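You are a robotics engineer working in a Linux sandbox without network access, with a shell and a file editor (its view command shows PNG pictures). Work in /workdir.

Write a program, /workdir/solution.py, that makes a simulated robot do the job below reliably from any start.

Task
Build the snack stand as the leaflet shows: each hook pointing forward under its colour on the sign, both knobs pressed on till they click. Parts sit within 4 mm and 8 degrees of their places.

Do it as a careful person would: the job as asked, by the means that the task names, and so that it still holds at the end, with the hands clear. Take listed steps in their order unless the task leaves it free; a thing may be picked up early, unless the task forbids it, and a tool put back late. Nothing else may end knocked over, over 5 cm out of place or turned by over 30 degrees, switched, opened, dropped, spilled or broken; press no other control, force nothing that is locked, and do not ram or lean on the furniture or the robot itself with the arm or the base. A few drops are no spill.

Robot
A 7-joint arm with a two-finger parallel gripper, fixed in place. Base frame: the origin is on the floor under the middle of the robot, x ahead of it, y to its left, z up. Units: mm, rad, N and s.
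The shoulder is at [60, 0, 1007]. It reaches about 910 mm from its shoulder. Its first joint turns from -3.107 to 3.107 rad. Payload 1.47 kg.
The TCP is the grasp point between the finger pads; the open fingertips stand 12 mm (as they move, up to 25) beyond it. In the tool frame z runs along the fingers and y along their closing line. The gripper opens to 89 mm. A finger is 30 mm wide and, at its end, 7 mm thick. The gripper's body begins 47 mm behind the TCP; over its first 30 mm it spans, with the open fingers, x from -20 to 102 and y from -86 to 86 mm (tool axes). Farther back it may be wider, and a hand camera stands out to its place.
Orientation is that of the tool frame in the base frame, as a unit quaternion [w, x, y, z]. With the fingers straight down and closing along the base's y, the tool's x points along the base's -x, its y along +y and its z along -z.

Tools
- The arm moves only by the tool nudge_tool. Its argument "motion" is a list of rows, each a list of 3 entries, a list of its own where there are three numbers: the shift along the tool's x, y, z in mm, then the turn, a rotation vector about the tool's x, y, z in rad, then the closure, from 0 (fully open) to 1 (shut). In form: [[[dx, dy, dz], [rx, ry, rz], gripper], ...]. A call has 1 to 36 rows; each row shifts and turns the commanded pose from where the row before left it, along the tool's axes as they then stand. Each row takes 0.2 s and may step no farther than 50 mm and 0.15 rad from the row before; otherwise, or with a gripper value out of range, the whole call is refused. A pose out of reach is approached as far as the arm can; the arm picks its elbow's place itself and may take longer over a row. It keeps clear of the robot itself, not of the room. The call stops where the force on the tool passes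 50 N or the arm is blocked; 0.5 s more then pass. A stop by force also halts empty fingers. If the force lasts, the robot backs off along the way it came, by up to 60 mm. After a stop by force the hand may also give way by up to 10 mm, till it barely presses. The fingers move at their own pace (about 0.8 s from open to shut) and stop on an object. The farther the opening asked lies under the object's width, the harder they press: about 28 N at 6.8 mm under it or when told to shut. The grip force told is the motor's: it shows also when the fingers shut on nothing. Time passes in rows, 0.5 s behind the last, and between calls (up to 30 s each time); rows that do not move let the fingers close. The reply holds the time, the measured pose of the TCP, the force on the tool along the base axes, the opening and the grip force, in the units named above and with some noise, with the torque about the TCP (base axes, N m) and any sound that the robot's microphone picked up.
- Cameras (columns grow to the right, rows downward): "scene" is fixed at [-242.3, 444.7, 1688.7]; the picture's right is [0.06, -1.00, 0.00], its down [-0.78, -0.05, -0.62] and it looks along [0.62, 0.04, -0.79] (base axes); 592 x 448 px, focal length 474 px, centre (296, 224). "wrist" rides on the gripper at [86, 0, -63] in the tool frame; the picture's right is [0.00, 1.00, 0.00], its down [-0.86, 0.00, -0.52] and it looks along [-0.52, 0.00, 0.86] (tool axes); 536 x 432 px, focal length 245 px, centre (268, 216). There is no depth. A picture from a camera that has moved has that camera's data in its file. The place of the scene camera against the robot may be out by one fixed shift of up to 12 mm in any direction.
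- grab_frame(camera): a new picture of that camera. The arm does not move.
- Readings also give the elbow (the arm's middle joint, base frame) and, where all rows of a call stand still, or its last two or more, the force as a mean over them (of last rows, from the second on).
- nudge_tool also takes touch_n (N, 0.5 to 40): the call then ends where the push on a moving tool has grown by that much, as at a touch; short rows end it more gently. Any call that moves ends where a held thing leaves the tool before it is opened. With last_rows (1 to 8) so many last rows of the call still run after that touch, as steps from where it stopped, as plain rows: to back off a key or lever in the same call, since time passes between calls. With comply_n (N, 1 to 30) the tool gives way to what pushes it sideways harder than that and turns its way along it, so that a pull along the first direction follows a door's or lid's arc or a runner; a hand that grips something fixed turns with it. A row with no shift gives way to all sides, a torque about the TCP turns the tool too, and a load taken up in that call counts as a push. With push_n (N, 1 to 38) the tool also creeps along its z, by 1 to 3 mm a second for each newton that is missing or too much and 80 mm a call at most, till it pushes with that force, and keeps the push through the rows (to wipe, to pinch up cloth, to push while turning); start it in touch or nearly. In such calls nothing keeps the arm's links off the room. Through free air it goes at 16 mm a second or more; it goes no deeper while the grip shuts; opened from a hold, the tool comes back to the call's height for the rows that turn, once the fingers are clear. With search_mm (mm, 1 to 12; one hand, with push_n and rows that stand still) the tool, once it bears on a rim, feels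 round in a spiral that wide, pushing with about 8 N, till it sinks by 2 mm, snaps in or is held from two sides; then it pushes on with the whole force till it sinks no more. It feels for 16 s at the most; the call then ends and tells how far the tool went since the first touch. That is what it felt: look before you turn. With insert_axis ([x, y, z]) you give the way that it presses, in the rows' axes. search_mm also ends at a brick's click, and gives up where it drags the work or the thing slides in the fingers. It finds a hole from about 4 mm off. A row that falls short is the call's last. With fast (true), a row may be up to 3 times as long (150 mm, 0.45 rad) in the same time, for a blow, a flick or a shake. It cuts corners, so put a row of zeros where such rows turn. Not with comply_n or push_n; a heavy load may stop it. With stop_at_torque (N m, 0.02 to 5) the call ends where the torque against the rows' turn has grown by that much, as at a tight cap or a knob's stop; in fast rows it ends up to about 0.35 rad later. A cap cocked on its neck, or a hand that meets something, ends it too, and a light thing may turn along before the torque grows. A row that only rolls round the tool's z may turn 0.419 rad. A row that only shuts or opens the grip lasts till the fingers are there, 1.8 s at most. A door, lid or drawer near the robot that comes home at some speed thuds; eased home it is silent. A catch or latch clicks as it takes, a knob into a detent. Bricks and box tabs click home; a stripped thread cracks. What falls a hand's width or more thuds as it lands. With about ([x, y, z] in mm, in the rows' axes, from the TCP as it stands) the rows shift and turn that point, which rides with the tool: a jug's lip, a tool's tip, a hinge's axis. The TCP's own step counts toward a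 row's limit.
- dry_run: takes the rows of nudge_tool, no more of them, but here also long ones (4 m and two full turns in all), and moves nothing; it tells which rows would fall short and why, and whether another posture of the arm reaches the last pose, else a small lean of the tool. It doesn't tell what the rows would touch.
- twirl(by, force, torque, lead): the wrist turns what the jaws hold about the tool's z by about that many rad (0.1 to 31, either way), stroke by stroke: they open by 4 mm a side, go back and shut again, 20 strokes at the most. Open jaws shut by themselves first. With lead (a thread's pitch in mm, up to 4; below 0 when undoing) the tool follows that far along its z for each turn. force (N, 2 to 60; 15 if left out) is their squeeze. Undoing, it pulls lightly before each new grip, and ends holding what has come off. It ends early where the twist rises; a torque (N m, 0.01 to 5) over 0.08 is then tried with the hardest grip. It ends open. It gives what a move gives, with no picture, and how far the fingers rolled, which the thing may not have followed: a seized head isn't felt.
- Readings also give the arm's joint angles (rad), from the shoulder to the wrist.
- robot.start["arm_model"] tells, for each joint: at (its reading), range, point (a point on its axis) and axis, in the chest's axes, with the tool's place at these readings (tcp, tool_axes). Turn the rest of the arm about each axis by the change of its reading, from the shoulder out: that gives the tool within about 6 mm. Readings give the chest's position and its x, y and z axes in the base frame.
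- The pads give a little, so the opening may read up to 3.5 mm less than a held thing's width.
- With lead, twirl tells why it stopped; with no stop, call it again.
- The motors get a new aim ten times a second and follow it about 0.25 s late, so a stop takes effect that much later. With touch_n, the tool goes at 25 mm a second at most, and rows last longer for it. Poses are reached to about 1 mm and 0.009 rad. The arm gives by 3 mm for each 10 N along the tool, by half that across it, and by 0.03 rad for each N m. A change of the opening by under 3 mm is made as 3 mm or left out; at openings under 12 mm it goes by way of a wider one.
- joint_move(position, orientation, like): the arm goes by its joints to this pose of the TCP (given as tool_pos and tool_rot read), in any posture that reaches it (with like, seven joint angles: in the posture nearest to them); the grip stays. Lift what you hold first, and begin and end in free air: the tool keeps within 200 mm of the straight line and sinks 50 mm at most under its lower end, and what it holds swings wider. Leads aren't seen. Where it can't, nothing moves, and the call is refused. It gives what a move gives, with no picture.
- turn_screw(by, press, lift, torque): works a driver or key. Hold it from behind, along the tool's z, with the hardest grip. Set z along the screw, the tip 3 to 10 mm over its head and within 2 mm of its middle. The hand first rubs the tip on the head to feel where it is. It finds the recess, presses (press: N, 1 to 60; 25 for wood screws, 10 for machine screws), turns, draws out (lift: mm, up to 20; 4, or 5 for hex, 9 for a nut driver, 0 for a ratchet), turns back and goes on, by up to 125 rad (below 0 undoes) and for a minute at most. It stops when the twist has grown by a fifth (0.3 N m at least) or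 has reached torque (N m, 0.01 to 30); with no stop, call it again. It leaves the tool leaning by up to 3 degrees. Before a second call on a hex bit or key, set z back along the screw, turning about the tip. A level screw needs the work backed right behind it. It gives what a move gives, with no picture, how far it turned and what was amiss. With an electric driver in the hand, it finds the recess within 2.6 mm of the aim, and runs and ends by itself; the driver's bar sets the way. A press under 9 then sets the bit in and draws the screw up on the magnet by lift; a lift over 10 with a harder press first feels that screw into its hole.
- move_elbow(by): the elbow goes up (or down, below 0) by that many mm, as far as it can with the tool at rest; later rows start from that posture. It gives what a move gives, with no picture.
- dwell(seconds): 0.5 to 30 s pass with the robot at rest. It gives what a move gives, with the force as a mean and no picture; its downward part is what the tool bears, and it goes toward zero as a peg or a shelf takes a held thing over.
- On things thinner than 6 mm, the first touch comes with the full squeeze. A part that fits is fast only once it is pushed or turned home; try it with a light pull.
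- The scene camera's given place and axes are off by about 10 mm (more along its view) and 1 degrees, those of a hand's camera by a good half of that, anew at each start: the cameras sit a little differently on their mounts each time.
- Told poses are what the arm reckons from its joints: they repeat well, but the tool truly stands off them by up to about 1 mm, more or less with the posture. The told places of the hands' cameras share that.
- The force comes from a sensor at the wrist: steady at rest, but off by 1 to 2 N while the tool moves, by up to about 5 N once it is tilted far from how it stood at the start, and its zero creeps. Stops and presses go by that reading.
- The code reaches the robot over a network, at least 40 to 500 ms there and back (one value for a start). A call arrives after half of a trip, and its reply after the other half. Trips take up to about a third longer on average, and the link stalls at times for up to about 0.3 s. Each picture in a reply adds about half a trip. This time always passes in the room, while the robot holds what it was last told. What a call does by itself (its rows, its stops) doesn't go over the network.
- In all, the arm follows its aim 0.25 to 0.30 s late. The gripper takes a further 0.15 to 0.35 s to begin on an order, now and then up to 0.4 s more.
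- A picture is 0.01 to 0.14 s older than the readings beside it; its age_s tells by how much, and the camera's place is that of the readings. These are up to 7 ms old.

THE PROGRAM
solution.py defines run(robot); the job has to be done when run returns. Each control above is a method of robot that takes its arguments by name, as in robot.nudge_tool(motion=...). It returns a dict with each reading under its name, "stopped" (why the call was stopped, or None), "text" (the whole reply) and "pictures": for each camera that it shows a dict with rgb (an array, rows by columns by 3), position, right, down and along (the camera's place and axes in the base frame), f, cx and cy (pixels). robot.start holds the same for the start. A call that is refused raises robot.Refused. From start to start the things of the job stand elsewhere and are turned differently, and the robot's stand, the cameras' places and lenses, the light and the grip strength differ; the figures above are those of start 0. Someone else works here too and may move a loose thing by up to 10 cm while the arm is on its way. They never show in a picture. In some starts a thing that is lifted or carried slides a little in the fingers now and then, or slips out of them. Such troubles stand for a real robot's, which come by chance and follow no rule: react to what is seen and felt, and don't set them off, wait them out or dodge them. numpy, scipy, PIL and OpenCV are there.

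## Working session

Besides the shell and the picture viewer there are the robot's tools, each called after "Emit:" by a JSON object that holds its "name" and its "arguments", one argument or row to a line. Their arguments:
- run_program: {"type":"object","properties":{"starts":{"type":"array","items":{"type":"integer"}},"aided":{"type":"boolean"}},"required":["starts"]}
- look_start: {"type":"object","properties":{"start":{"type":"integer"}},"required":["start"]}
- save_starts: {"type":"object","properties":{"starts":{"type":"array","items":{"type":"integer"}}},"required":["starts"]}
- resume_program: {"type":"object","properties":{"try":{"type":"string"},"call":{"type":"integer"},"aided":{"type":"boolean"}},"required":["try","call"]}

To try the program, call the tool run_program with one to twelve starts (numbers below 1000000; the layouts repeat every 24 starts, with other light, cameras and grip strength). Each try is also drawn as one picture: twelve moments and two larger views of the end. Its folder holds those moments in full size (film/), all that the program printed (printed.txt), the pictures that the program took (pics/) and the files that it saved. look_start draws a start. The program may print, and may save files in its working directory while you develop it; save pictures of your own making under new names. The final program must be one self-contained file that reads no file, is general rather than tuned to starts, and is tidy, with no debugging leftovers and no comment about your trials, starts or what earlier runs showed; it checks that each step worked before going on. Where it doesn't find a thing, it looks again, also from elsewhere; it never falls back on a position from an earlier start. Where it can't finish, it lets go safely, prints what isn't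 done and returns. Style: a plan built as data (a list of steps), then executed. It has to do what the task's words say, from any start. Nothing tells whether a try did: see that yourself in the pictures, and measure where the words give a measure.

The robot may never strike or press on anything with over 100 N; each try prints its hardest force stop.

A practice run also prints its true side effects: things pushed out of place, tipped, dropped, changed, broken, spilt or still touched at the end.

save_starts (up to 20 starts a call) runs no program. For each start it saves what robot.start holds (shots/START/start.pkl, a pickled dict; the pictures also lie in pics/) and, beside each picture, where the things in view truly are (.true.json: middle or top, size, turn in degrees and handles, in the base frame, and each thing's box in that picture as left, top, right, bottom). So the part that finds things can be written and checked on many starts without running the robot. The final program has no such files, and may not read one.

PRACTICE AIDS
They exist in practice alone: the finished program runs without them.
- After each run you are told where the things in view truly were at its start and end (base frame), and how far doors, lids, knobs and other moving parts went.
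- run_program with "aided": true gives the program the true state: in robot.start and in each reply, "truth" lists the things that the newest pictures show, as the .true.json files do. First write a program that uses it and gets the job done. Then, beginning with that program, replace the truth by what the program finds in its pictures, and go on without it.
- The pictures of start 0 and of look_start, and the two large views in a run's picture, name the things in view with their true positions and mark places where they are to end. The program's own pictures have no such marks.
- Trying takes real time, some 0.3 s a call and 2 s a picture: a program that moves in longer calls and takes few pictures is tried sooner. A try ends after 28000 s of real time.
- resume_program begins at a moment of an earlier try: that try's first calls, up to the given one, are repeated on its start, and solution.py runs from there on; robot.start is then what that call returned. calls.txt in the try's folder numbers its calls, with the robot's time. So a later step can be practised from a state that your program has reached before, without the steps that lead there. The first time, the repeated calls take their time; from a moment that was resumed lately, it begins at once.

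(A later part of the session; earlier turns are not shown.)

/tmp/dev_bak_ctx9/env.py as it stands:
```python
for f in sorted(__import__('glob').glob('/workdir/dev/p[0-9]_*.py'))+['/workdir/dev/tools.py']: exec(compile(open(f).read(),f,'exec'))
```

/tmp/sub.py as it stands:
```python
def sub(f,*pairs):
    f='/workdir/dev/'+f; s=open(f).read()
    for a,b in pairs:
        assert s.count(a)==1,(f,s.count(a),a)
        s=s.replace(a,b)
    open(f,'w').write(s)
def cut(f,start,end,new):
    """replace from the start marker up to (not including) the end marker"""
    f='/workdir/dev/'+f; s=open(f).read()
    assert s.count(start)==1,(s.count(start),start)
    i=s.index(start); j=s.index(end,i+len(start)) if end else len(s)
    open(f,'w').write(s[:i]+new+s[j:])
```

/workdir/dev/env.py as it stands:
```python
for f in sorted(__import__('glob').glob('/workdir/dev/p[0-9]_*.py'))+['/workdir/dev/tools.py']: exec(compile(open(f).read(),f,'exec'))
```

```bash
cd /workdir/dev; sed -n 331,760p p7_job.py
```

```text
    def locate(self, part):
        """Makes sure of a part's pose; where it is not as thought, searches the table."""
        self.arm.set_opening(FULL_OPENING)
        hints = self.spotted(part) if part.fallen and part.kind.long else self.perches(part)
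        for part.pose in [*hints, part.pose] if part.kind.long else [part.pose, *hints]:
            if part.pose is not None and self.identify(part):
                return
        tried = []
        for tilts, least in ((STEEP, SEEN), (SLANTED, SEEN), (STEEP + SLANTED, FAINT)):
            part.pose, views, self.overview = None, self.overview, []
            if not views:
                self.go_home()
                for spot in SWEEP:
                    views.append(self.look_down(spot, views, tilts=tilts))
            fresh = (pose for pose in self.guesses(part, views, TABLE_AREA)
                     if least < SEEN or all(norm((pose - other)[:3, 3]) > 40 for other in tried))
            for part.pose in itertools.islice(fresh, 3):
                tried.append(part.pose)
                if self.identify(part, least):
                    self.overview = views
                    return
        part.pose = None
        raise InVain(f"a {part.kind.name} is not found")

    def take_stock(self):
        """Finds the loose parts."""
        for part in self.parts:
            if part.kept:
                part.views = self.overview
        for part in self.parts:
            if part.pose is None:
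                self.locate(part)
        self.overview = []

    def read(self, sign, side):
        """Finds out whether the sign's face towards a side is its printed front; if so, gives the fields' hues."""
        front, back = sorted((sign.pose, sign.pose @ spin(math.pi)), key=lambda pose: dot(pose[:3, 1], side))
        fields, views, tints = [apply(front, FIELD_FACE + x * X) for x in FIELDS], [], []
        while len(views) < 3 and len(tints) < len(fields):
            views.append(self.look_at(sign, views, side=-front[:3, 1]))
            tints = [tint for points in fields if (tint := tint_of(views, points, self.others())) is not None]
        if len(tints) > 1:
            sign.pose = front if max(norm(a - b) for a, b in itertools.combinations(tints, 2)) > BLANK else back
        return [bearing_of(tint) for tint in tints if sign.pose is front]

    def read_sign(self):
        """Reads the colour of the sign's field over each hook's seat."""
        sign, away = next(part for part in self.parts if part.kind is SIGNS), self.board.pose[:3, 1]
        self.locate(sign)
        hues = self.read(sign, -away) or self.read(sign, away)
        if len(hues) < len(FIELDS) or any(abs(wrap(a - b)) < 0.35 for a, b in itertools.combinations(hues, 2)):
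            raise Trouble("the sign's colours do not show")
        for seat, hue in zip((seat for seat in self.seats if seat.part.kind is HOOKS), hues):
            seat.hue = hue

    def facing(self, seat):
        """Of the poses that look alike for a seat's part, the one that is most as the seat has it."""
        poses = seat.part.pose @ seat.part.kind.twins
        return poses[distance(self.place(seat), poses).argmin()]

    def seated(self, seat, tolerance=4.0):
        """Whether a part, as last seen, sits in its seat."""
        off = inverse(self.place(seat)) @ self.facing(seat)
        return abs(off[0, 3]) < tolerance and abs(off[1, 3]) < 4 and -4 < off[2, 3] < seat.give + 4 and norm(rotvec(off)) < 0.14

    def check(self, kinds):
        """Looks some kinds of parts over; one that is out of its seat is fitted again if it lies open."""
        views, stand = [], Body(STAND_FRONT, self.foot.pose)
        for _ in range(2):
            views.append(self.look_at(stand, views, side=-self.foot.pose[:3, 1]))
        for seat in self.seats:
            part, known = seat.part, seat.part.pose
            if part.kind in kinds and not (self.likeliest(part, views, [known]) > SEEN and self.seated(seat)):
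                part.pose, part.views = known, views
                if not (self.identify(part) and self.seated(seat)):
                    seat.filled = self.seats[-1].filled
                    part.pose = known if seat.filled else part.pose
                    raise Trouble(f"the {seat.name} is not seen in its place")

    # ------------------------------------------------------------ handling

    def widest(self, pinch, tool, part):
        """An opening that leaves the fingers room, both to the part and to all else."""
        gaps = {wider: self.world(part).room(pinch.hull(wider, APPROACH), tool, 8)[0] for wider in (0, 8, 16)}
        return pinch.width + pinch.room + max(wider for wider in gaps if gaps[wider] > gaps[0] - 0.5)

    def approach(self, part, tool):
        """Goes to a pose close to a part, and makes sure that the part has not been moved meanwhile."""
        self.go(tool)
        before, view = part.middle, self.look()
        self.refit(part, [*part.views, view])
        if support([view], part, self.others(part))[0] < FAINT:
            if not self.identify(part) or norm(part.middle - before) > 5:
                raise Trouble(f"the {part.kind.name} is not where it was")
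            self.go(tool)

    def pick(self, part, transfer):
        """Takes a part, and lifts it clear."""
        back, before = frame(-APPROACH * UP), part.pose
        opening = self.widest(transfer.pinch, transfer.take, part)
        self.arm.set_opening(opening)
        self.approach(part, transfer.take @ back)
        point = transfer.take @ inverse(transfer.grip) @ frame(transfer.pinch.point)
        take = shifted(transfer.take, ((part.pose @ inverse(before) @ point)[:3, 3] - point[:3, 3]) * [1, 1, 0.5])
        self.arm.move(take @ back)
        if not self.arm.move(take, stride=4, touch_n=4) and distance(self.arm.pose, take) > 3:
            self.arm.move(take @ back)
            raise Trouble(f"the fingers met something on the way to the {part.kind.name}")
        self.arm.set_opening(0)
        if not transfer.pinch.holds(self.arm.opening):
            self.arm.set_opening(opening)
            self.arm.move(take @ back)
            raise Trouble(f"the fingers did not close on the {part.kind.name}")
        lift = self.world(part).lift(part.shape, part.pose)
        part.pose, part.held, part.views, self.grasp = inverse(transfer.grip), True, [], transfer
        self.arm.clicked = False
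        if not self.arm.rise(lift, 5, touch_n=12):
            self.arm.move(take, stride=4, touch_n=12)
            self.let_go(part, before)
            raise Trouble(f"the {part.kind.name} does not lift")

    def refit_held(self, part):
        """Looks how the part sits in the fingers; gives the picture, and how far the part was off."""
        view, tries, taken, point = self.look(), [], inverse(self.grasp.grip), self.grasp.pinch.point
        last = shifted(turned_about(taken, point, rotvec(part.pose @ self.grasp.grip) * Y),
                       apply(part.pose - taken, point) * [1, 0, 1])
        downs = np.unique([unit(-tool[2, :3] * [1, 0, 1]).round(1) for tool in (self.grasp.take, view.tool)], axis=0)
        slid = [shifted(taken, way * down) for down in downs for way in range(7, SAG + 8, 7)]
        slid = [pose for pose in slid if part.shape.hull.gaps(pose, BETWEEN_PADS)[0] < 0]
        stiff = min(0.04, 1 / part.shape.radius)
        for start, slack, handicap in [(taken, 1, 0), (last, 1, 1), (last, 7, 4), *((pose, 2.5, 3) for pose in slid)]:
            trial = Body(part.shape, start, True)
            turns = (stiff, (slack if slack > 3 else 1.5) / 45, stiff)
            freedom = Freedom(trial, (slack, 0.6, 0.7 * slack), turns, apply(inverse(start) @ taken, point), np.eye(3))
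            fit([view], [trial], [freedom], self.others(part), round(5 + 3 * slack))
            share, count = support([view], trial, self.others(part))
            tries.append(((share - CHANCE) * count - handicap, trial.pose))
        before, part.pose = part.pose, max(tries, key=lambda t: t[0])[1]
        return view, distance(before, part.pose, part.shape.radius)

    def misplacement(self, over, view):
        """How the points that a part goes on over stand off their places: a shift and a turn on the level."""
        if not over:
            return frame()
        wanted, found = [], []
        for seat, point in over:
            trial = Body(seat.part.shape, self.facing(seat))
            fit([view], [trial], [Freedom(trial, (1, 1, 0.3), (0, 0, 0.004))], self.others(seat.part), 5)
            wanted.append(apply(self.place(seat), point))
            found.append(apply(trial.pose, point))
        yaw = wrap(bearing_of(found[-1] - found[0]) - bearing_of(wanted[-1] - wanted[0]))
        return frame(np.mean(found, 0) * [1, 1, 0]) @ spin(yaw) @ frame(np.mean(wanted, 0) * [-1, -1, 0])

    def lower(self, part, goal, rise):
        """Lowers a part, slowly where it enters and where it lands, till it bears; gives the height left.

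        A part that seemed to have slid down in the fingers may prove to sit as it was taken.
        """
        def height(pose):
            return (self.arm.pose @ pose)[2, 3] - goal[2, 3]

        doubt = max(height(inverse(self.grasp.grip)) - height(part.pose), 0)
        for end, stride in ((max(rise - 16, 8), 1.6), (8, 5), (-9 - doubt, 1.6)):
            way = height(part.pose) - end
            if way > 0 and not self.arm.rise(-way, stride, touch_n=4):
                break
        return height(part.pose) + np.clip(-height(part.pose), 0, doubt)

    def hops(self, part, goal):
        """Shifts by which to try a part at a goal; the lower end of a post may have swung between the pads."""
        hops = [self.foot.pose[:3, :2] @ hop for hop in HOPS]
        sway = unit(np.cross((goal @ self.grasp.grip)[:3, 1], UP))
        return hops[:1] + [way * sway for way in SWAYS if part.kind is POSTS] + hops[1:]

    def put(self, part, goal, seat=None):
        """Carries the held part over a goal, in a seat or not, lines it up by sight, lowers it and lets go."""
        rise, over = self.world().clear_height(part.shape, goal), seat.over if seat else []
        above = shifted(goal, (rise + STANDOFF) * UP)
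        for offset in [-50 * self.foot.pose[:3, 1]] * bool(rise > 10) + [SAG * UP]:
            tool = shifted(above, offset) @ inverse(part.pose)
            if self.world().room(self.hand(tool), tool)[0] > 4 and self.reach(tool):
                view = self.refit_held(part)[0]
                if seat and self.follow_foot(view):
                    raise Trouble("the stand has been moved")
                break
        for hop in self.hops(part, goal):
            for _ in range(3):
                self.go(above @ inverse(part.pose))
                view, off = self.refit_held(part)
                if off < 3:
                    break
            target = shifted(self.misplacement(over, view) @ goal, hop)
            tool = shifted(target, rise * UP) @ inverse(part.pose)
            self.arm.move(tool, stride=4, touch_n=4)
            entries = [apply(self.place(other), point) for other, point in over] or [target[:3, 3]]
            entries = np.array(entries) * [1, 1, 0] + target[2, 3] * UP
            self.arm.line_up(tool, apply(part.pose @ inverse(target), entries))
            left = self.lower(part, goal, rise)
            if seat.admits(left + (goal - self.place(seat))[2, 3]) if seat else left < (4 if rise > 10 else 30):
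                return self.let_go(part, goal)
            self.arm.rise(above[2, 3] - (self.arm.pose @ part.pose)[2, 3], 8)
        raise Trouble(f"the {part.kind.name} does not go in")

    def let_go(self, part, pose):
        self.arm.set_opening(self.widest(self.grasp.pinch, self.arm.pose, part))
        part.pose, part.held, part.views = pose, False, [self.camera]
        self.arm.move(self.arm.aim @ frame(-APPROACH * UP), stride=12)

    def set_aside(self, part, goals, later):
        """Puts a part down where the goals will be easy to reach from."""
        self.locate(part)
        detour = best_detour(part.kind, part.pose, goals, self.world(part), later)
        if detour.goal is None:
            raise Trouble(f"no grip on the {part.kind.name}")
        self.pick(part, detour)
        self.put(part, detour.goal)

    def secure_knobs(self):
        """Brings in any knob that might roll off the board, or could not be taken once the stand is up."""
        stand = [Body(seat.part.shape, self.place(seat)) for seat in self.seats if seat.part.kind is not KNOBS]
        later = World(self.board.pose, self.foot.pose, [self.leaflet, *stand])
        for seat in self.seats[len(stand):]:
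            part, goals = seat.part, self.goals(seat)
            inside = (np.abs(apply(inverse(self.board.pose), part.middle)[:2]) < BOARD_HALF - 7).all()
            if not inside or best_transfer(KNOBS, part.pose, goals, later).cost > AWKWARD:
                self.set_aside(part, goals, later)

    def free(self, part, goals):
        """Sets aside a loose part that bars the way to this one."""
        loose = [seat for seat in self.seats if not seat.filled and seat.part is not part and seat.part.views]
        for seat in sorted(loose, key=lambda seat: norm(seat.part.middle - part.middle)):
            world = self.world(part, seat.part)
            if best_detour(part.kind, part.pose, goals, world, world).goal is not None:
                return self.set_aside(seat.part, self.goals(seat), self.world(seat.part))
        raise Trouble(f"no grip on the {part.kind.name}")

    def find_for(self, seat):
        """Locates the part for a seat; hooks change seats till this one has the hook of its colour."""
        for _ in range(6):
            part = seat.part
            self.locate(part)
            if part.kind is SIGNS:
                self.read(part, UP - self.board.pose[:3, 1])
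            if part.kind is not HOOKS:
                return part
            tint = tint_of(part.views, apply(part.pose, HOOK_FACES), self.others())
            if tint is not None:
                empty = [other for other in self.seats if other.part.kind is HOOKS and not other.filled]
                match = min(empty, key=lambda other: abs(wrap(other.hue - bearing_of(tint))))
                seat.part, match.part = match.part, part
                if match is seat:
                    return part
        raise Trouble(f"no hook has the colour for the {seat.name}")

    def install(self, seat):
        """Brings a part to its seat, by way of another grip where one grip cannot do it."""
        for attempt in range(6):
            part, place = self.find_for(seat), self.place(seat)
            if self.seated(seat, min(2 + attempt / 2, 3.5) if part.kind is HOOKS else 4):
                seat.filled = True
                return
            kind, world, goals = part.kind, self.world(part), self.goals(seat)
            transfer = best_transfer(kind, part.pose, goals, world)
            if transfer.cost > AWKWARD:
                detour = best_detour(kind, part.pose, goals, world, world, [goals @ spin(math.pi)])
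                transfer = min(transfer, detour, key=cost_of)
            if transfer.goal is None:
                self.free(part, goals)
                continue
            self.pick(part, transfer)
            if norm((transfer.goal - place)[:2, 3]) < 1:
                self.put(part, transfer.goal, seat)
                part.pose = frame(place[:3, 3], part.pose[:3, :3])
            else:
                self.put(part, transfer.goal)
                self.regroup()
        raise InVain(f"the {seat.name} does not stay in its place")

    def press(self, seat):
        """Presses a knob straight down with the side of the shut fingers, harder and harder, till it clicks."""
        if not self.arm.clicked:
            tool = pressing_pose(apply(seat.part.pose, KNOB_LENGTH * UP), self.world(seat.part))
            if tool is None:
                raise Trouble(f"no way to press the {seat.name}")
            self.arm.set_opening(0)
            self.go(shifted(tool, 15 * UP))
            self.arm.line_up(shifted(tool, 15 * UP), [np.zeros(3)])
            if not self.arm.move(shifted(tool, -6 * UP), stride=1.5, touch_n=3):
                for force in (14, 22, 30, 35, 38):
                    if not self.arm.clicked:
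                        self.arm.bear_down(force)
                self.arm.bear_down(1)
            self.arm.rise(20, 4)
        if not self.arm.clicked:
            self.locate(seat.part)
            seat.filled = self.seated(seat)
            raise Trouble(f"the {seat.name} did not click")
        self.arm.clicked = False

    def regroup(self):
        """Gets ready for a step: puts back a part that is still held, goes home and looks round."""
        part = self.held
        if part and not self.grasp.pinch.holds(self.arm.opening):
            self.lose(part)
        elif part and self.putting_back:
            self.arm.rise(-400, 5, touch_n=4)
            self.let_go(part, self.arm.pose @ part.pose)
            part.fallen = True
        elif part:
            self.putting_back = True
            self.put(part, self.grasp.take @ inverse(self.grasp.grip))
        self.putting_back = False
        if self.arm.lens is not None:
            self.go_home()
            view = self.look()
            self.follow(self.board, self.others(self.board, self.leaflet), view)
            self.follow_foot(view)
        for part in self.parts:
            if part.fallen:
                self.locate(part)
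                part.fallen = False

    def lose(self, part):
        """Takes a part that left the fingers to be back in place if it was over one, else to lie below."""
        pose = self.arm.pose @ part.pose
        places = [self.grasp.take @ inverse(self.grasp.grip), self.grasp.goal]
        below = self.world().dropped(part.shape, pose)
        part.pose = next((place for place in places if norm((place - pose)[:2, 3]) < 6), below)
        part.held, part.fallen, self.overview = False, True, []

    def leave(self):
        """Ends with empty fingers and the hand clear."""
        for _ in range(4):
            for part in self.parts:
                part.fallen = False
            with suppress(Trouble):
                return self.regroup()


# ---------------------------------------------------------------- the plan

@dataclass(eq=False)
class Step:
    """An act of the job with its arguments.

    It is undone when its seat loses its part, or by any trouble before the seat that it guards is filled.
    """
    what: str
    act: Callable
    args: tuple = ()
    seat: Seat = None
    guards: Seat = None
    tries: int = 7
    vital: bool = True


def make_seats():
    """The stand's seats in the leaflet's order."""
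    tip, names = (0, 0, POST_LENGTH), ("left", "right")
    posts = [Seat(f"{name} post", Part(POSTS, kept), (x, STAND_Y, POST_SEAT), slide=18)
             for name, kept, x in zip(names, POSTS_KEPT, SIDES)]
    tips = [(post, tip) for post in posts]
    rail = Seat("rail", Part(RAILS), (0, STAND_Y, RAIL_SEAT), tips, slide=18)
    hooks = [Seat(f"{name} hook", Part(HOOKS, kept), (x, STAND_Y, HOOK_SEAT), [(rail, (x, 0, RAIL_HEIGHT))])
             for name, kept, x in zip(("left", "middle", "right"), HOOKS_KEPT, FIELDS)]
    sign = Seat("sign", Part(SIGNS, SIGN_KEPT), (0, STAND_Y, SIGN_SEAT), tips, slide=25)
    knobs = [Seat(f"{name} knob", Part(KNOBS), (x, STAND_Y, KNOB_SEAT), [over], give=3)
             for name, x, over in zip(names, SIDES, tips)]
    return [*posts, rail, *hooks, sign, *knobs]


def make_plan(seats):
    def fitting(kind):
        return [Step(f"fit the {seat.name}", Job.install, (seat,), seat) for seat in seats if seat.part.kind is kind]

    def pressing(seat):
        return Step(f"press the {seat.name} on", Job.press, (seat,), seat, tries=3, vital=False)

    return [Step("find the board", Job.survey, tries=3),
            Step("find the parts", Job.take_stock),
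            Step("secure the knobs", Job.secure_knobs, vital=False),
            Step("read the sign", Job.read_sign),
            *fitting(POSTS), *fitting(RAILS), *fitting(HOOKS),
            Step("check the hooks", Job.check, ([HOOKS],), guards=fitting(SIGNS)[0].seat),
            *fitting(SIGNS),
            *(step for fitted in fitting(KNOBS) for step in (fitted, pressing(fitted.seat))),
            Step("check the stand", Job.check, ([RAILS, HOOKS, SIGNS, KNOBS],), tries=2)]


def execute(job, plan):
    """Does the first step that is not done, till none is left or a vital one has no tries left."""
    done = []
    while (step := next((s for s in plan if s not in done and (s.tries > 0 or s.vital)), None)) and step.tries > 0:
        step.tries -= 1
        try:
            job.regroup()
            step.act(job, *step.args)
            done.append(step)
        except Trouble as trouble:
            print(f"{step.what}: {trouble}")
            step.tries -= 2 * isinstance(trouble, InVain)
            done = [s for s in done if not s.guards or s.guards.filled]
        done = [s for s in done if not s.seat or s.seat.filled]
    job.leave()
    return [step for step in plan if step not in done]


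def run(robot):
    seats = make_seats()
    undone = execute(Job(robot, seats), make_plan(seats))
    print("not done: " + ", ".join(step.what for step in undone) if undone else "the stand is built")
```

```bash
cd /workdir/dev; cat build.sh; cat t_plan.py; cat t_fall2.py; cat inject.py; cat trace.py; cat debug.py; ls /tmp/sub.py; ls ../runs | tail -12; df -h /workdir | tail -1
```

```text
#!/bin/bash
# build.sh [extra files]: dev build with tracing;  build.sh final: the plain program
cd /workdir/dev
if [ "$1" = final ]; then cat p[0-9]_*.py > ../solution.py; else cat p[0-9]_*.py debug.py trace.py "$@" > ../solution.py; fi
python3 -c "exec(open('../solution.py').read())"
exec(open('/workdir/dev/env.py').read())
def setup(n,flip=0):
    B=true_board(n); T=truth_of(n)
    fixed=[Body(LEAFLET,B@shifted(LEAFLET_AT,[{17:2.4,22:15,5:-21,6:21}.get(n,0),{17:-2.6}.get(n,0),0]))]
    parts=[(POSTS,Body(POST,B@frame(a))) for a in POSTS_KEPT]
    for t in T:
        if t['name']=='hook rail': parts.append((RAILS,Body(RAIL,frame([*t['centre'][:2],t['centre'][2]-11],turn(UP*math.radians(t['yaw']))))))
    parts+=[(HOOKS,Body(HOOK,B@frame(HOOKS_KEPT[k]))) for k in (2,0,1)]+[(SIGNS,Body(SIGN,B@frame(SIGN_KEPT)))]
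    for t in T:
        if t['name']=='end knob':
            A=turn(UP*(math.radians(t['yaw'])+flip))@turn(Y*math.radians(t['tilt'])); parts.append((KNOBS,Body(KNOB,frame(np.array(t['centre'])+.3*UP-A[:,2]*14,A))))
    seats=[(x,STAND_Y,POST_SEAT) for x in SIDES]+[(0,STAND_Y,RAIL_SEAT)]+[(x,STAND_Y,HOOK_SEAT) for x in FIELDS]+[(0,STAND_Y,SIGN_SEAT)]+[(x,STAND_Y,KNOB_SEAT) for x in SIDES]
    return B,fixed,parts,seats
def desc(B,tool):
    t=inverse(B)@tool; lr=lean_and_roll(tool)
    return f"{t[:3,3].round().astype(int).tolist()} tilt {tilt_of(tool):.2f} roll {lr[3]-bearing_of(B[:3,1]):.1f} s={strain(tool):.1f}"
def show(B,kind,p,tr,W,tag=''):
    put=tr.goal@tr.grip
    r0,r1=W.lift(kind.shape,p),W.clear_height(kind.shape,tr.goal)+10
    hull=hand_hull(tr.pinch.width,tr.pinch.width)+kind.shape.hull.at(inverse(tr.grip))
    r=route(shifted(tr.take,r0*UP),shifted(put,r1*UP),hull,W)
    print(f"   {tag}{kind.name} c={tr.cost:.1f} {tr.pinch.point if kind is not KNOBS else (tr.pinch.room,tr.pinch.across.round(1).tolist())} | {desc(B,tr.take)} | {desc(B,put)} route {None if r is None else len(r)}")
if __name__=='__main__':
  for n in map(int,sys.argv[1:]):
    B,fixed,parts,seats=setup(n%100,math.pi*(n>=100)); print('START',n,len(parts),B[:3,3].round())
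    later=World(B,B,fixed+[Body(k.shape,B@frame(s)) for (k,_),s in zip(parts,seats) if k is not KNOBS])
    for (kind,p),seat in list(zip(parts,seats))[7:]:
        goals=B@frame(seat)@kind.twins
        if not (np.abs(apply(inverse(B),p.middle)[:2])<BOARD_HALF-22).all() or best_transfer(kind,p.pose,goals,later).cost>7:
            W=World(B,B,fixed+[q for _,q in parts if q is not p]); d=best_detour(kind,p.pose,goals,W,later)
            if d.goal is None: print('   EARLY NONE',rel(B,p.pose))
            else: show(B,kind,p.pose,d,W,'early '); p.pose=d.goal
    for (kind,p),seat in zip(parts,seats):
        if kind is KNOBS or n<100:
            W=World(B,B,fixed+[q for _,q in parts if q is not p]); goals=np.concatenate([B@frame(np.add(seat,h*UP))@kind.twins for h in sorted({0,dict(sign=25,post=18,rail=18).get(kind.name,0)})])
            for _ in range(3):
                tr=best_transfer(kind,p.pose,goals,W)
                if tr.cost>7:
                    d=best_detour(kind,p.pose,goals,W,W,[goals@spin(math.pi)])
                    if d.cost<tr.cost: show(B,kind,p.pose,d,W,'detour '); p.pose=d.goal; continue
                if tr.goal is None: print('   NONE',kind.name,rel(B,p.pose))
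                elif tr.cost>2.5: show(B,kind,p.pose,tr,W)
                break
        p.pose=B@frame(seat)
        if kind is KNOBS:
            t=pressing_pose(apply(p.pose,30*UP),World(B,B,fixed+[q for _,q in parts if q is not p])); print('      press',t is not None and desc(B,t))
"""as t_fall, with the routes"""
exec(open("/workdir/dev/t_fall.py").read().rsplit("if __name__",1)[0])
def rt(*a):
    global txt
    r=route(*a)
    if r is None:
        t=time.time(); r=winding_route(*a); txt+=f' wind({r and len(r)},{time.time()-t:.0f}s)'
    return r
CASES=[(int(a.split(':')[1]),a.split(':')[0]) for a in sys.argv[1:]] if ':' in sys.argv[1] else [(s,n) for s in range(int(sys.argv[1]),int(sys.argv[1])+int(sys.argv[2])) for n in sys.argv[3:]]
if 1:
    for seed,name in CASES:
        n,B,kind,pose,goals,W,lean=case(seed,name); t=time.time(); txt=f"{name} seed {seed} n={n} at {apply(inverse(B),apply(pose,kind.shape.middle)).round().tolist()} up {pose[2,:3].round(2).tolist()} {'lean' if lean else ''}:"
        job=Job.__new__(Job); job.board=Body(BOARD,B); home=job.home()
        for hop in range(6):
            tr=best_transfer(kind,pose,goals,W); via=False
            if tr.cost>AWKWARD:
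                d=best_detour(kind,pose,goals,W,W,[goals@spin(math.pi)])
                if d.cost<tr.cost: tr,via=d,True
            if tr.goal is None: txt+=' NOGRIP'; break
            o=round(tr.pinch.width+tr.pinch.room); w=round(tr.pinch.width); W2=copy.copy(W); W2.hull=W.hull+kind.shape.hull.at(pose)
            if rt(home,tr.take@frame(-APPROACH*UP),hand_hull(o,o),W2) is None: txt+=' NOWAYIN'; break
            if rt(shifted(tr.take,W.lift(kind.shape,pose)*UP),shifted(tr.goal@tr.grip,(W.clear_height(kind.shape,tr.goal)+STANDOFF)*UP),hand_hull(w,w)+kind.shape.hull.at(inverse(tr.grip)),W) is None: txt+=' NOWAYOUT'; break
            txt+=f" {'via' if via else 'ok'}({tr.cost:.0f}{'R' if tr.pinch.rough else ''})"; pose=tr.goal
            if not via: break
        else: txt+=' LOOP'
        print(txt,f'{time.time()-t:.0f}s',flush=True)

# ---- dev only: lets go of parts in mid-carry, to practise the recovery
_INJ=dict(kinds={'post':.5,'rail':1,'hook':.5,'sign':1,'knob':.6},salt=1)
_inj=dict(left=None,seen=set(),rng=None,width=0)
def _armed(job,r,part,t):
    if _inj['rng'] is None: _inj['rng']=np.random.default_rng(int(abs(job.board.pose[0,3])*1000)+_INJ['salt'])
    _inj['left']=None
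    if id(part) not in _inj['seen']:
        _inj['seen'].add(id(part))
        if _inj['rng'].random()<_INJ['kinds'].get(part.kind.name,0):
            way=norm((t.goal@t.grip-t.take)[:3,3])/30
            _inj['left']=int(_inj['rng'].random()*(way+2)); _inj['width']=t.pinch.width
_wrap(Job,'pick',_armed)
_wrap(Job,'let_go',None,lambda *a:_inj.update(left=None))
_rr=Arm.run_rows
def _run_rows(arm,poses,**o):
    k=_inj['left']
    if k is None or o: return _rr(arm,poses,**o)
    if k>=len(poses):
        _inj['left']=k-len(poses); return _rr(arm,poses,**o)
    _inj['left']=None; poses=list(poses[:k+3]); poses+=[poses[-1]]*(k+5-len(poses))
    steps=[inverse(a)@b for a,b in zip([arm.aim,*poses],poses)]
    rows=[[s[:3,3].tolist(),rotvec(s).tolist(),1.0 if i<k else 1-(_inj['width']+30)/FULL_OPENING] for i,s in enumerate(steps)][-36:]
    arm.note(arm.robot.nudge_tool(motion=rows)); arm.closure=0.5; arm.set_opening(0)
    raise Trouble('INJECTED drop')
Arm.run_rows=_run_rows


# ---- dev tracing
_run=run
def _rel(job,p):
    d=inverse(job.board.pose)@p; return f"{d[:3,3].round(1).tolist()} {(rotvec(d)*1000).round().astype(int).tolist()}"
_names={'post':'stand post','rail':'hook rail','hook':'packet hook','sign':'snack sign','knob':'end knob'}
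def _truth(job,part,pose):
    T=[t for t in (job.arm.robot.truth or []) if t['name']==_names[part.kind.name]]
    if not T or pose is None: return ''
    m=apply(pose,part.shape.middle); t=min(T,key=lambda t:norm(m-t['centre']))
    return f"| est-true {(job.board.pose[:3,:3].T@(m-t['centre'])).round(1).tolist()} true {apply(inverse(job.board.pose),t['centre']).round().tolist()} yaw {t['yaw']} tilt {t['tilt']}"
def _wrap(cls,name,after,before=None):
    f=getattr(cls,name)
    def g(self,*a,**k):
        if before: before(self,*a,**k)
        r=f(self,*a,**k)
        if after: after(self,r,*a,**k)
        return r
    setattr(cls,name,g)
def _state(job,tag):
    _pk.dump(dict(board=job.board.pose,foot=job.foot.pose,leaflet=job.leaflet.pose,mount=job.arm.mount.pose,lens=job.arm.lens,parts=[(p.kind.name,p.pose,p.held) for p in job.parts],views=[[v.n for v in p.views] for p in job.parts],overview=[v.n for v in job.overview],tag=tag,step=getattr(job,'step',None),closure=job.arm.closure,filled=[s.filled for s in job.seats],hues=[s.hue for s in job.seats]),open(f's{job.arm.robot.n:03d}_{tag}.pkl','wb'))
_wrap(Arm,'look',lambda a,v:setattr(v,'n',a.robot.n))
_wrap(Job,'find_board',lambda j,r,v,*a:print('BOARD',j.board.pose[:3,3],'yaw %.4f'%bearing_of(j.board.pose[:3,0]),'support %.2f'%support(v,Body(SETTING,j.board.pose))[0]))
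_wrap(Job,'calibrate',lambda j,r,v,*a:print('CAL',j.board.pose[:3,3],'yaw %.4f'%bearing_of(j.board.pose[:3,0]),'mount',j.arm.mount.pose[:3,3],rotvec(j.arm.mount.pose)*1000,'support %.2f'%r))
_wrap(Job,'survey',lambda j,r:(print('LEAFLET',_rel(j,j.leaflet.pose),'lens',j.arm.lens[:3,3]),_state(j,'survey')))
_wrap(Job,'identify',lambda j,r,p:(print('IDENT',p.kind.name,r,_rel(j,p.pose),[round(float(support([v],p,j.others(p))[0]),2) for v in p.views],_truth(j,p,p.pose)),_state(j,'ident')))
_wrap(Job,'refit',lambda j,r,p,v,*a:print('      refit',getattr(getattr(p,'kind',0),'name','trial'),'%.2f/%d'%r,_rel(j,p.pose)))
_wrap(Job,'refit_held',lambda j,r,p:(print('HELD',p.kind.name,'off %.1f'%r[1],'vs grip',(p.pose@j.grasp.grip)[:3,3],rotvec(p.pose@j.grasp.grip)*1000,'%.2f/%d'%support([r[0]],p,j.others(p)),_truth(j,p,r[0].tool@p.pose)),_state(j,'held')))
_wrap(Job,'misplacement',lambda j,r,over,v:over and print('MISPLACED',[(j.board.pose[:3,:3].T@(apply(r@j.place(s),q)-apply(j.place(s),q)))[:2].round(1).tolist() for s,q in over]))
_wrap(Job,'lower',lambda j,r,p,g,rise:print('LOWERED left %.1f of %.0f'%(r,rise),_rel(j,j.arm.pose@p.pose)))
_wrap(Job,'pick',None,lambda j,p,t:print('PICK',p.kind.name,'cost %.1f'%t.cost,t.pinch.point,'spot',apply(inverse(t.grip),t.pinch.point).round().tolist(),'tilt %.2f -> %.2f'%(tilt_of(t.take),tilt_of(t.goal@t.grip)),'goal',_rel(j,t.goal)))
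_wrap(Job,'find_leaflet',lambda j,r,v:print('LEAFLET',_rel(j,j.leaflet.pose),support(v,j.leaflet,[j.board])))
_wrap(Job,'follow',lambda j,r,b,*a:r and print('FOLLOWED','foot' if b is j.foot else 'board',b.pose[:3,3],_rel(j,j.foot.pose)))
_wrap(Job,'go_home',None,lambda j:print('HOME twist %.1f'%j.arm.twist))
_tint=tint_of
def tint_of(*a):
    r=_tint(*a); print('      tint',r); return r
_wrap(Job,'read',lambda j,r,p,s:print('HUES read',np.round(r,2),_rel(j,p.pose)))
_wrap(Job,'spotted',lambda j,r,p:print('IDENT spotted',p.kind.name,[(_rel(j,q),_truth(j,p,q)) for q in r]))
_wrap(Job,'leanings',lambda j,r,p,*a:print('      leanings',len(r)))
_wrap(Job,'read_sign',lambda j,r:print('HUES',[s.hue and round(s.hue,2) for s in j.seats]))
_mk=make_plan
def make_plan(seats):
    plan=_mk(seats)
    for st in plan:
        def act(job,*a,st=st,f=st.act):
            job.step=st.what; print('=====',st.what,'call',job.arm.robot.n,'cpu %.0f'%_time.process_time())
            if job.arm.lens is not None: _state(job,'step')
            return f(job,*a)
        st.act=act
    return plan
_print=print
def print(*a,**k):
    with open('trace.txt','a') as f: _print(*a,file=f)
    if a and not str(a[0]).startswith((' ','BOARD','CAL','LEAF','IDENT','HELD','MISPL','LOWER','PICK','HUE','HOME','=====')): _print(*a)
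def run(robot):
    try: _run(Spy(robot))
    except Exception:
        import traceback; print(traceback.format_exc())


import pickle as _pk, time as _time
np.set_printoptions(suppress=True,precision=2,linewidth=200)
class Spy:
    def __init__(s,r):
        s.r=r; s.start=r.start; s.Refused=r.Refused; s.n=0; s.last=r.start; s.truth=r.start.get('truth'); s.tag=''; s.quiet=False
    def __getattr__(s,name):
        f=getattr(s.r,name)
        def call(**k):
            o=f(**k); s.n+=1
            if o.get('truth'): s.truth=o['truth']
            if name=='grab_frame':
                o2=dict(o); o2['tool']=pose_in(s.last); o2['opening']=s.last['opening']; _pk.dump(o2,open(f'p{s.n:03d}.pkl','wb')); print(f'  #{s.n} picture',k['camera'])
            elif 'tool_pos' in o and name!='dry_run':
                s.last=o
                known=('time_s','tool_pos','tool_rot','ft_force','moment','opening','finger_force','joint angles','elbow','chest','joints allow','mean force')
                extra=[l.replace('the force on the tool changed by as much as was asked; the commanded pose now lies on the row\'s line, as far along as the tool got','TOUCH') for l in o['text'].split('\n') if not l.startswith(known)]
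                opt={a:b for a,b in k.items() if a not in('motion','position','orientation','like')}
                if not s.quiet: print(f"  #{s.n} {name[:5]}{len(k.get('motion',[]))} {opt or ''} t={o['time_s']} p={o['tool_pos']} F={o['ft_force']} M={o['moment']} o={o['opening']}/{o['finger_force']} q={np.round(o['joint angles'],1).tolist()} ez={o['elbow'][2]:.0f}",*extra)
            return o
        return call
/tmp/sub.py
028_start12
028_start14
028_start18
028_start2
028_start6
028_start7
029_start27
029_start28
029_start36
029_start38
029_start43
029_start47
/dev/vda        252G  9.6G   72G  12% /
```

```bash
cd /workdir/dev; export OMP_NUM_THREADS=1; (timeout 560 python3 t_plan.py 0 1 2 3 4 5 6 7 8 9 10 11 > /tmp/tp1.txt 2>&1 &) ; timeout 560 python3 t_plan.py 12 13 14 15 16 17 18 19 20 21 22 23 > /tmp/tp2.txt 2>&1; sleep 5; grep -E "START|NONE|None|False|detour|early" /tmp/tp1.txt /tmp/tp2.txt | cut -c1-200
```

```text
/tmp/tp2.txt:START 12 9 [485. -20. 749.]
/tmp/tp2.txt:   early knob c=5.3 (12, [0.0, 1.0, 0.0]) | [-113, -153, 26] tilt 0.00 roll 1.3 s=0.5 | [104, -81, 29] tilt 0.00 roll 1.3 s=0.0 route 2
/tmp/tp2.txt:START 13 9 [428. 400. 749.]
/tmp/tp2.txt:START 14 9 [463. 364. 749.]
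/tmp/tp2.txt:   early knob c=4.4 (12, [0.0, 1.0, 0.0]) | [130, -157, 26] tilt 0.00 roll -1.3 s=0.0 | [-4, -80, 29] tilt 0.00 roll -1.6 s=0.0 route 1
/tmp/tp2.txt:START 15 9 [392. 364. 749.]
/tmp/tp2.txt:START 16 9 [357. 400. 749.]
/tmp/tp2.txt:START 17 9 [357. 400. 749.]
/tmp/tp2.txt:   early knob c=4.6 (12, [0.0, 1.0, 0.0]) | [143, -148, 26] tilt 0.00 roll -0.6 s=0.0 | [-4, -81, 29] tilt 0.00 roll -1.4 s=0.0 route 1
/tmp/tp2.txt:   early knob c=7.3 (7, [0.0, 0.9, 0.3]) | [-82, 179, 20] tilt 0.13 roll 0.0 s=0.0 | [100, -80, 32] tilt 0.00 roll -0.5 s=0.0 route 1
/tmp/tp2.txt:START 18 9 [286. 400. 749.]
/tmp/tp2.txt:   early knob c=5.0 (12, [0.0, 1.0, 0.0]) | [155, -146, 26] tilt 0.00 roll 1.0 s=0.4 | [-4, -78, 29] tilt 0.00 roll 1.0 s=0.0 route 1
/tmp/tp2.txt:START 19 9 [435.  80. 749.]
/tmp/tp2.txt:   early knob c=6.0 (12, [0.0, 1.0, 0.0]) | [150, -142, 29] tilt 1.18 roll -1.5 s=1.7 | [0, -62, 36] tilt 0.39 roll -0.0 s=0.0 route 1
/tmp/tp2.txt:START 20 9 [428. 400. 749.]
/tmp/tp2.txt:START 21 9 [428. 400. 749.]
/tmp/tp2.txt:START 22 9 [392. 364. 749.]
/tmp/tp2.txt:   early knob c=4.5 (12, [0.0, 1.0, 0.0]) | [-224, -192, 18] tilt 0.00 roll -0.1 s=0.0 | [96, -79, 29] tilt 0.00 roll -1.7 s=0.0 route 2
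/tmp/tp2.txt:   NONE rail ([-360.8, 97.2, 0.0], [0, 0, 3107])
/tmp/tp2.txt:START 23 9 [435. 130. 749.]
```

```bash
sleep 30; cat /tmp/tp1.txt | cut -c1-200 | head -90; pgrep -fa t_plan
```

```text
START 0 9 [392. 435. 749.]
   early knob c=4.4 (12, [0.0, 1.0, 0.0]) | [86, -52, 26] tilt 0.00 roll 0.1 s=0.0 | [-4, -80, 29] tilt 0.00 roll 1.6 s=0.0 route 1
   rail c=3.0 (45, 0, 16) | [-303, -24, 31] tilt 0.26 roll -1.4 s=0.3 | [-41, 100, 197] tilt 0.26 roll 1.6 s=0.1 route 2
      press [-122, 90, 303] tilt 1.54 roll 0.3 s=0.1
   knob c=2.6 (12, [0.0, 1.0, 0.0]) | [141, -47, 26] tilt 0.00 roll 0.2 s=0.0 | [123, 85, 283] tilt 1.57 roll -0.1 s=0.3 route 2
      press [124, 89, 303] tilt 1.54 roll -0.1 s=0.2
START 1 9 [428. 400. 749.]
   early knob c=4.4 (12, [0.0, 1.0, 0.0]) | [-2, -148, 26] tilt 0.00 roll 0.1 s=0.0 | [5, -80, 29] tilt 0.00 roll 1.6 s=0.0 route 1
   rail c=3.0 (45, 0, 16) | [-304, -81, 33] tilt 0.52 roll -1.5 s=0.6 | [-43, 100, 199] tilt 0.52 roll 1.6 s=0.2 route 2
      press [-122, 90, 303] tilt 1.54 roll 0.3 s=0.1
   knob c=3.4 (12, [0.0, 1.0, 0.0]) | [77, -136, 26] tilt 0.00 roll -0.3 s=0.0 | [139, 94, 283] tilt 1.57 roll -2.0 s=1.3 route 2
      press [124, 89, 303] tilt 1.54 roll -0.1 s=0.2
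START 2 9 [435. -70. 749.]
   early knob c=5.7 (12, [0.0, 1.0, 0.0]) | [186, -163, 26] tilt 0.00 roll -0.6 s=0.1 | [-4, -80, 29] tilt 0.00 roll -1.6 s=0.3 route 1
   knob c=3.8 (12, [0.0, 1.0, 0.0]) | [-73, -110, 28] tilt 0.13 roll 0.1 s=0.4 | [-142, 102, 285] tilt 1.44 roll -1.7 s=0.9 route 3
      press [-118, 92, 303] tilt 1.54 roll 0.7 s=0.8
   knob c=3.1 (12, [0.0, 1.0, 0.0]) | [-12, -80, 29] tilt 0.00 roll -1.6 s=0.3 | [140, 96, 283] tilt 1.57 roll -1.8 s=0.8 route 3
      press [121, 90, 303] tilt 1.54 roll -0.3 s=0.6
START 3 9 [392. 364. 749.]
   NONE rail ([-334.0, 97.2, 0.0], [0, 0, 35])
   knob c=2.7 (12, [0.0, 1.0, 0.0]) | [135, -102, 26] tilt 0.00 roll -1.2 s=0.0 | [-121, 85, 283] tilt 1.57 roll 0.3 s=0.4 route 2
      press [-122, 90, 303] tilt 1.54 roll 0.3 s=0.2
   knob c=3.1 (12, [0.0, 1.0, 0.0]) | [82, -89, 28] tilt 0.13 roll -2.6 s=0.4 | [123, 83, 285] tilt 1.44 roll -0.1 s=0.1 route 2
      press [124, 89, 303] tilt 1.54 roll -0.1 s=0.3
START 4 9 [428. 400. 749.]
   rail c=2.7 (-45, 0, 16) | [-351, -22, 31] tilt 0.26 roll 1.8 s=0.1 | [-41, 100, 197] tilt 0.26 roll 1.6 s=0.1 route 2
   knob c=2.6 (12, [0.0, 1.0, 0.0]) | [15, -128, 26] tilt 0.00 roll -0.7 s=0.0 | [-121, 85, 276] tilt 1.57 roll 0.3 s=0.3 route 2
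      press [-122, 90, 303] tilt 1.54 roll 0.3 s=0.1
   knob c=2.5 (12, [0.0, 1.0, 0.0]) | [63, -123, 26] tilt 0.00 roll 0.8 s=0.0 | [123, 85, 283] tilt 1.57 roll -0.1 s=0.3 route 2
      press [124, 89, 303] tilt 1.54 roll -0.1 s=0.2
START 5 9 [428. 329. 749.]
   early knob c=6.1 (12, [0.0, 1.0, 0.0]) | [167, -190, 21] tilt 0.58 roll -2.2 s=0.4 | [95, -80, 31] tilt 0.13 roll -1.6 s=0.0 route 1
   knob c=3.0 (12, [0.0, 1.0, 0.0]) | [-16, -131, 28] tilt 0.13 roll 2.2 s=0.2 | [-123, 83, 285] tilt 1.44 roll 0.1 s=0.1 route 2
      press [-124, 89, 303] tilt 1.54 roll 0.1 s=0.3
      press [122, 90, 303] tilt 1.54 roll -0.3 s=0.2
START 6 9 [392. 364. 749.]
   early knob c=4.6 (12, [0.0, 1.0, 0.0]) | [-103, -158, 26] tilt 0.00 roll -0.8 s=0.0 | [4, -80, 29] tilt 0.00 roll 1.6 s=0.0 route 1
      press [-122, 90, 303] tilt 1.54 roll 0.3 s=0.2
   knob c=2.6 (12, [0.0, 1.0, 0.0]) | [96, -126, 27] tilt 0.00 roll 0.7 s=0.0 | [123, 85, 283] tilt 1.57 roll -0.1 s=0.4 route 2
      press [124, 89, 303] tilt 1.54 roll -0.1 s=0.3
START 7 9 [392. 364. 749.]
   early knob c=4.6 (12, [0.0, 1.0, 0.0]) | [-134, -144, 26] tilt 0.00 roll -0.4 s=0.0 | [-97, -77, 29] tilt 0.00 roll -0.8 s=0.0 route 1
   knob c=2.7 (12, [0.0, 1.0, 0.0]) | [61, -72, 26] tilt 0.00 roll -1.5 s=0.0 | [-121, 85, 283] tilt 1.57 roll 0.3 s=0.4 route 3
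      press [-122, 90, 303] tilt 1.54 roll 0.3 s=0.2
      press [124, 89, 303] tilt 1.54 roll -0.1 s=0.3
START 8 9 [322. 435. 749.]
   knob c=3.2 (12, [0.0, 1.0, 0.0]) | [91, -55, 29] tilt 0.13 roll 0.3 s=0.0 | [-118, 83, 283] tilt 1.57 roll 0.4 s=0.3 route 3
      press [-121, 90, 303] tilt 1.54 roll 0.4 s=0.2
   knob c=2.8 (12, [0.0, 1.0, 0.0]) | [145, -67, 28] tilt 0.13 roll 0.1 s=0.0 | [125, 83, 285] tilt 1.44 roll -0.0 s=0.1 route 2
      press [124, 89, 303] tilt 1.54 roll -0.1 s=0.3
START 9 9 [392. 435. 749.]
   early knob c=4.4 (12, [0.0, 1.0, 0.0]) | [-142, -142, 26] tilt 0.00 roll -0.5 s=0.0 | [-4, -81, 29] tilt 0.00 roll -1.3 s=0.0 route 1
   early knob c=4.5 (12, [0.0, 1.0, 0.0]) | [79, -143, 26] tilt 0.00 roll 0.3 s=0.0 | [96, -80, 29] tilt 0.00 roll -1.6 s=0.0 route 1
   rail c=2.6 (-45, 0, 16) | [-405, -27, 33] tilt 0.52 roll 1.8 s=0.3 | [-43, 100, 199] tilt 0.52 roll 1.6 s=0.2 route 2
      press [-122, 90, 303] tilt 1.54 roll 0.3 s=0.1
      press [124, 89, 303] tilt 1.54 roll -0.1 s=0.2
START 10 9 [428. 400. 749.]
   rail c=2.7 (-45, 0, 16) | [-380, -122, 31] tilt 0.26 roll 1.9 s=0.1 | [-41, 100, 197] tilt 0.26 roll 1.6 s=0.1 route 2
   knob c=3.2 (12, [0.0, 1.0, 0.0]) | [73, -51, 29] tilt 0.13 roll -1.3 s=0.0 | [-120, 82, 283] tilt 1.57 roll 0.3 s=0.3 route 3
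      press [-122, 90, 303] tilt 1.54 roll 0.3 s=0.1
   knob c=2.5 (12, [0.0, 1.0, 0.0]) | [-110, -116, 26] tilt 0.00 roll 1.2 s=0.0 | [123, 85, 283] tilt 1.57 roll -0.1 s=0.3 route 2
      press [124, 89, 303] tilt 1.54 roll -0.1 s=0.2
START 11 9 [428. 400. 749.]
   rail c=2.7 (-45, 0, 16) | [-392, -126, 31] tilt 0.26 roll 1.4 s=0.1 | [-41, 100, 197] tilt 0.26 roll 1.6 s=0.1 route 2
   knob c=2.5 (12, [0.0, 1.0, 0.0]) | [210, -115, 26] tilt 0.00 roll -1.9 s=0.0 | [-121, 85, 283] tilt 1.57 roll 0.3 s=0.3 route 2
      press [-122, 90, 303] tilt 1.54 roll 0.3 s=0.1
   knob c=2.5 (12, [0.0, 1.0, 0.0]) | [263, -67, 26] tilt 0.00 roll -1.3 s=0.0 | [123, 85, 283] tilt 1.57 roll -0.1 s=0.3 route 2
      press [124, 89, 303] tilt 1.54 roll -0.1 s=0.2
```

```bash
cd /workdir/dev; ./build.sh
```

```text
(no output)
```

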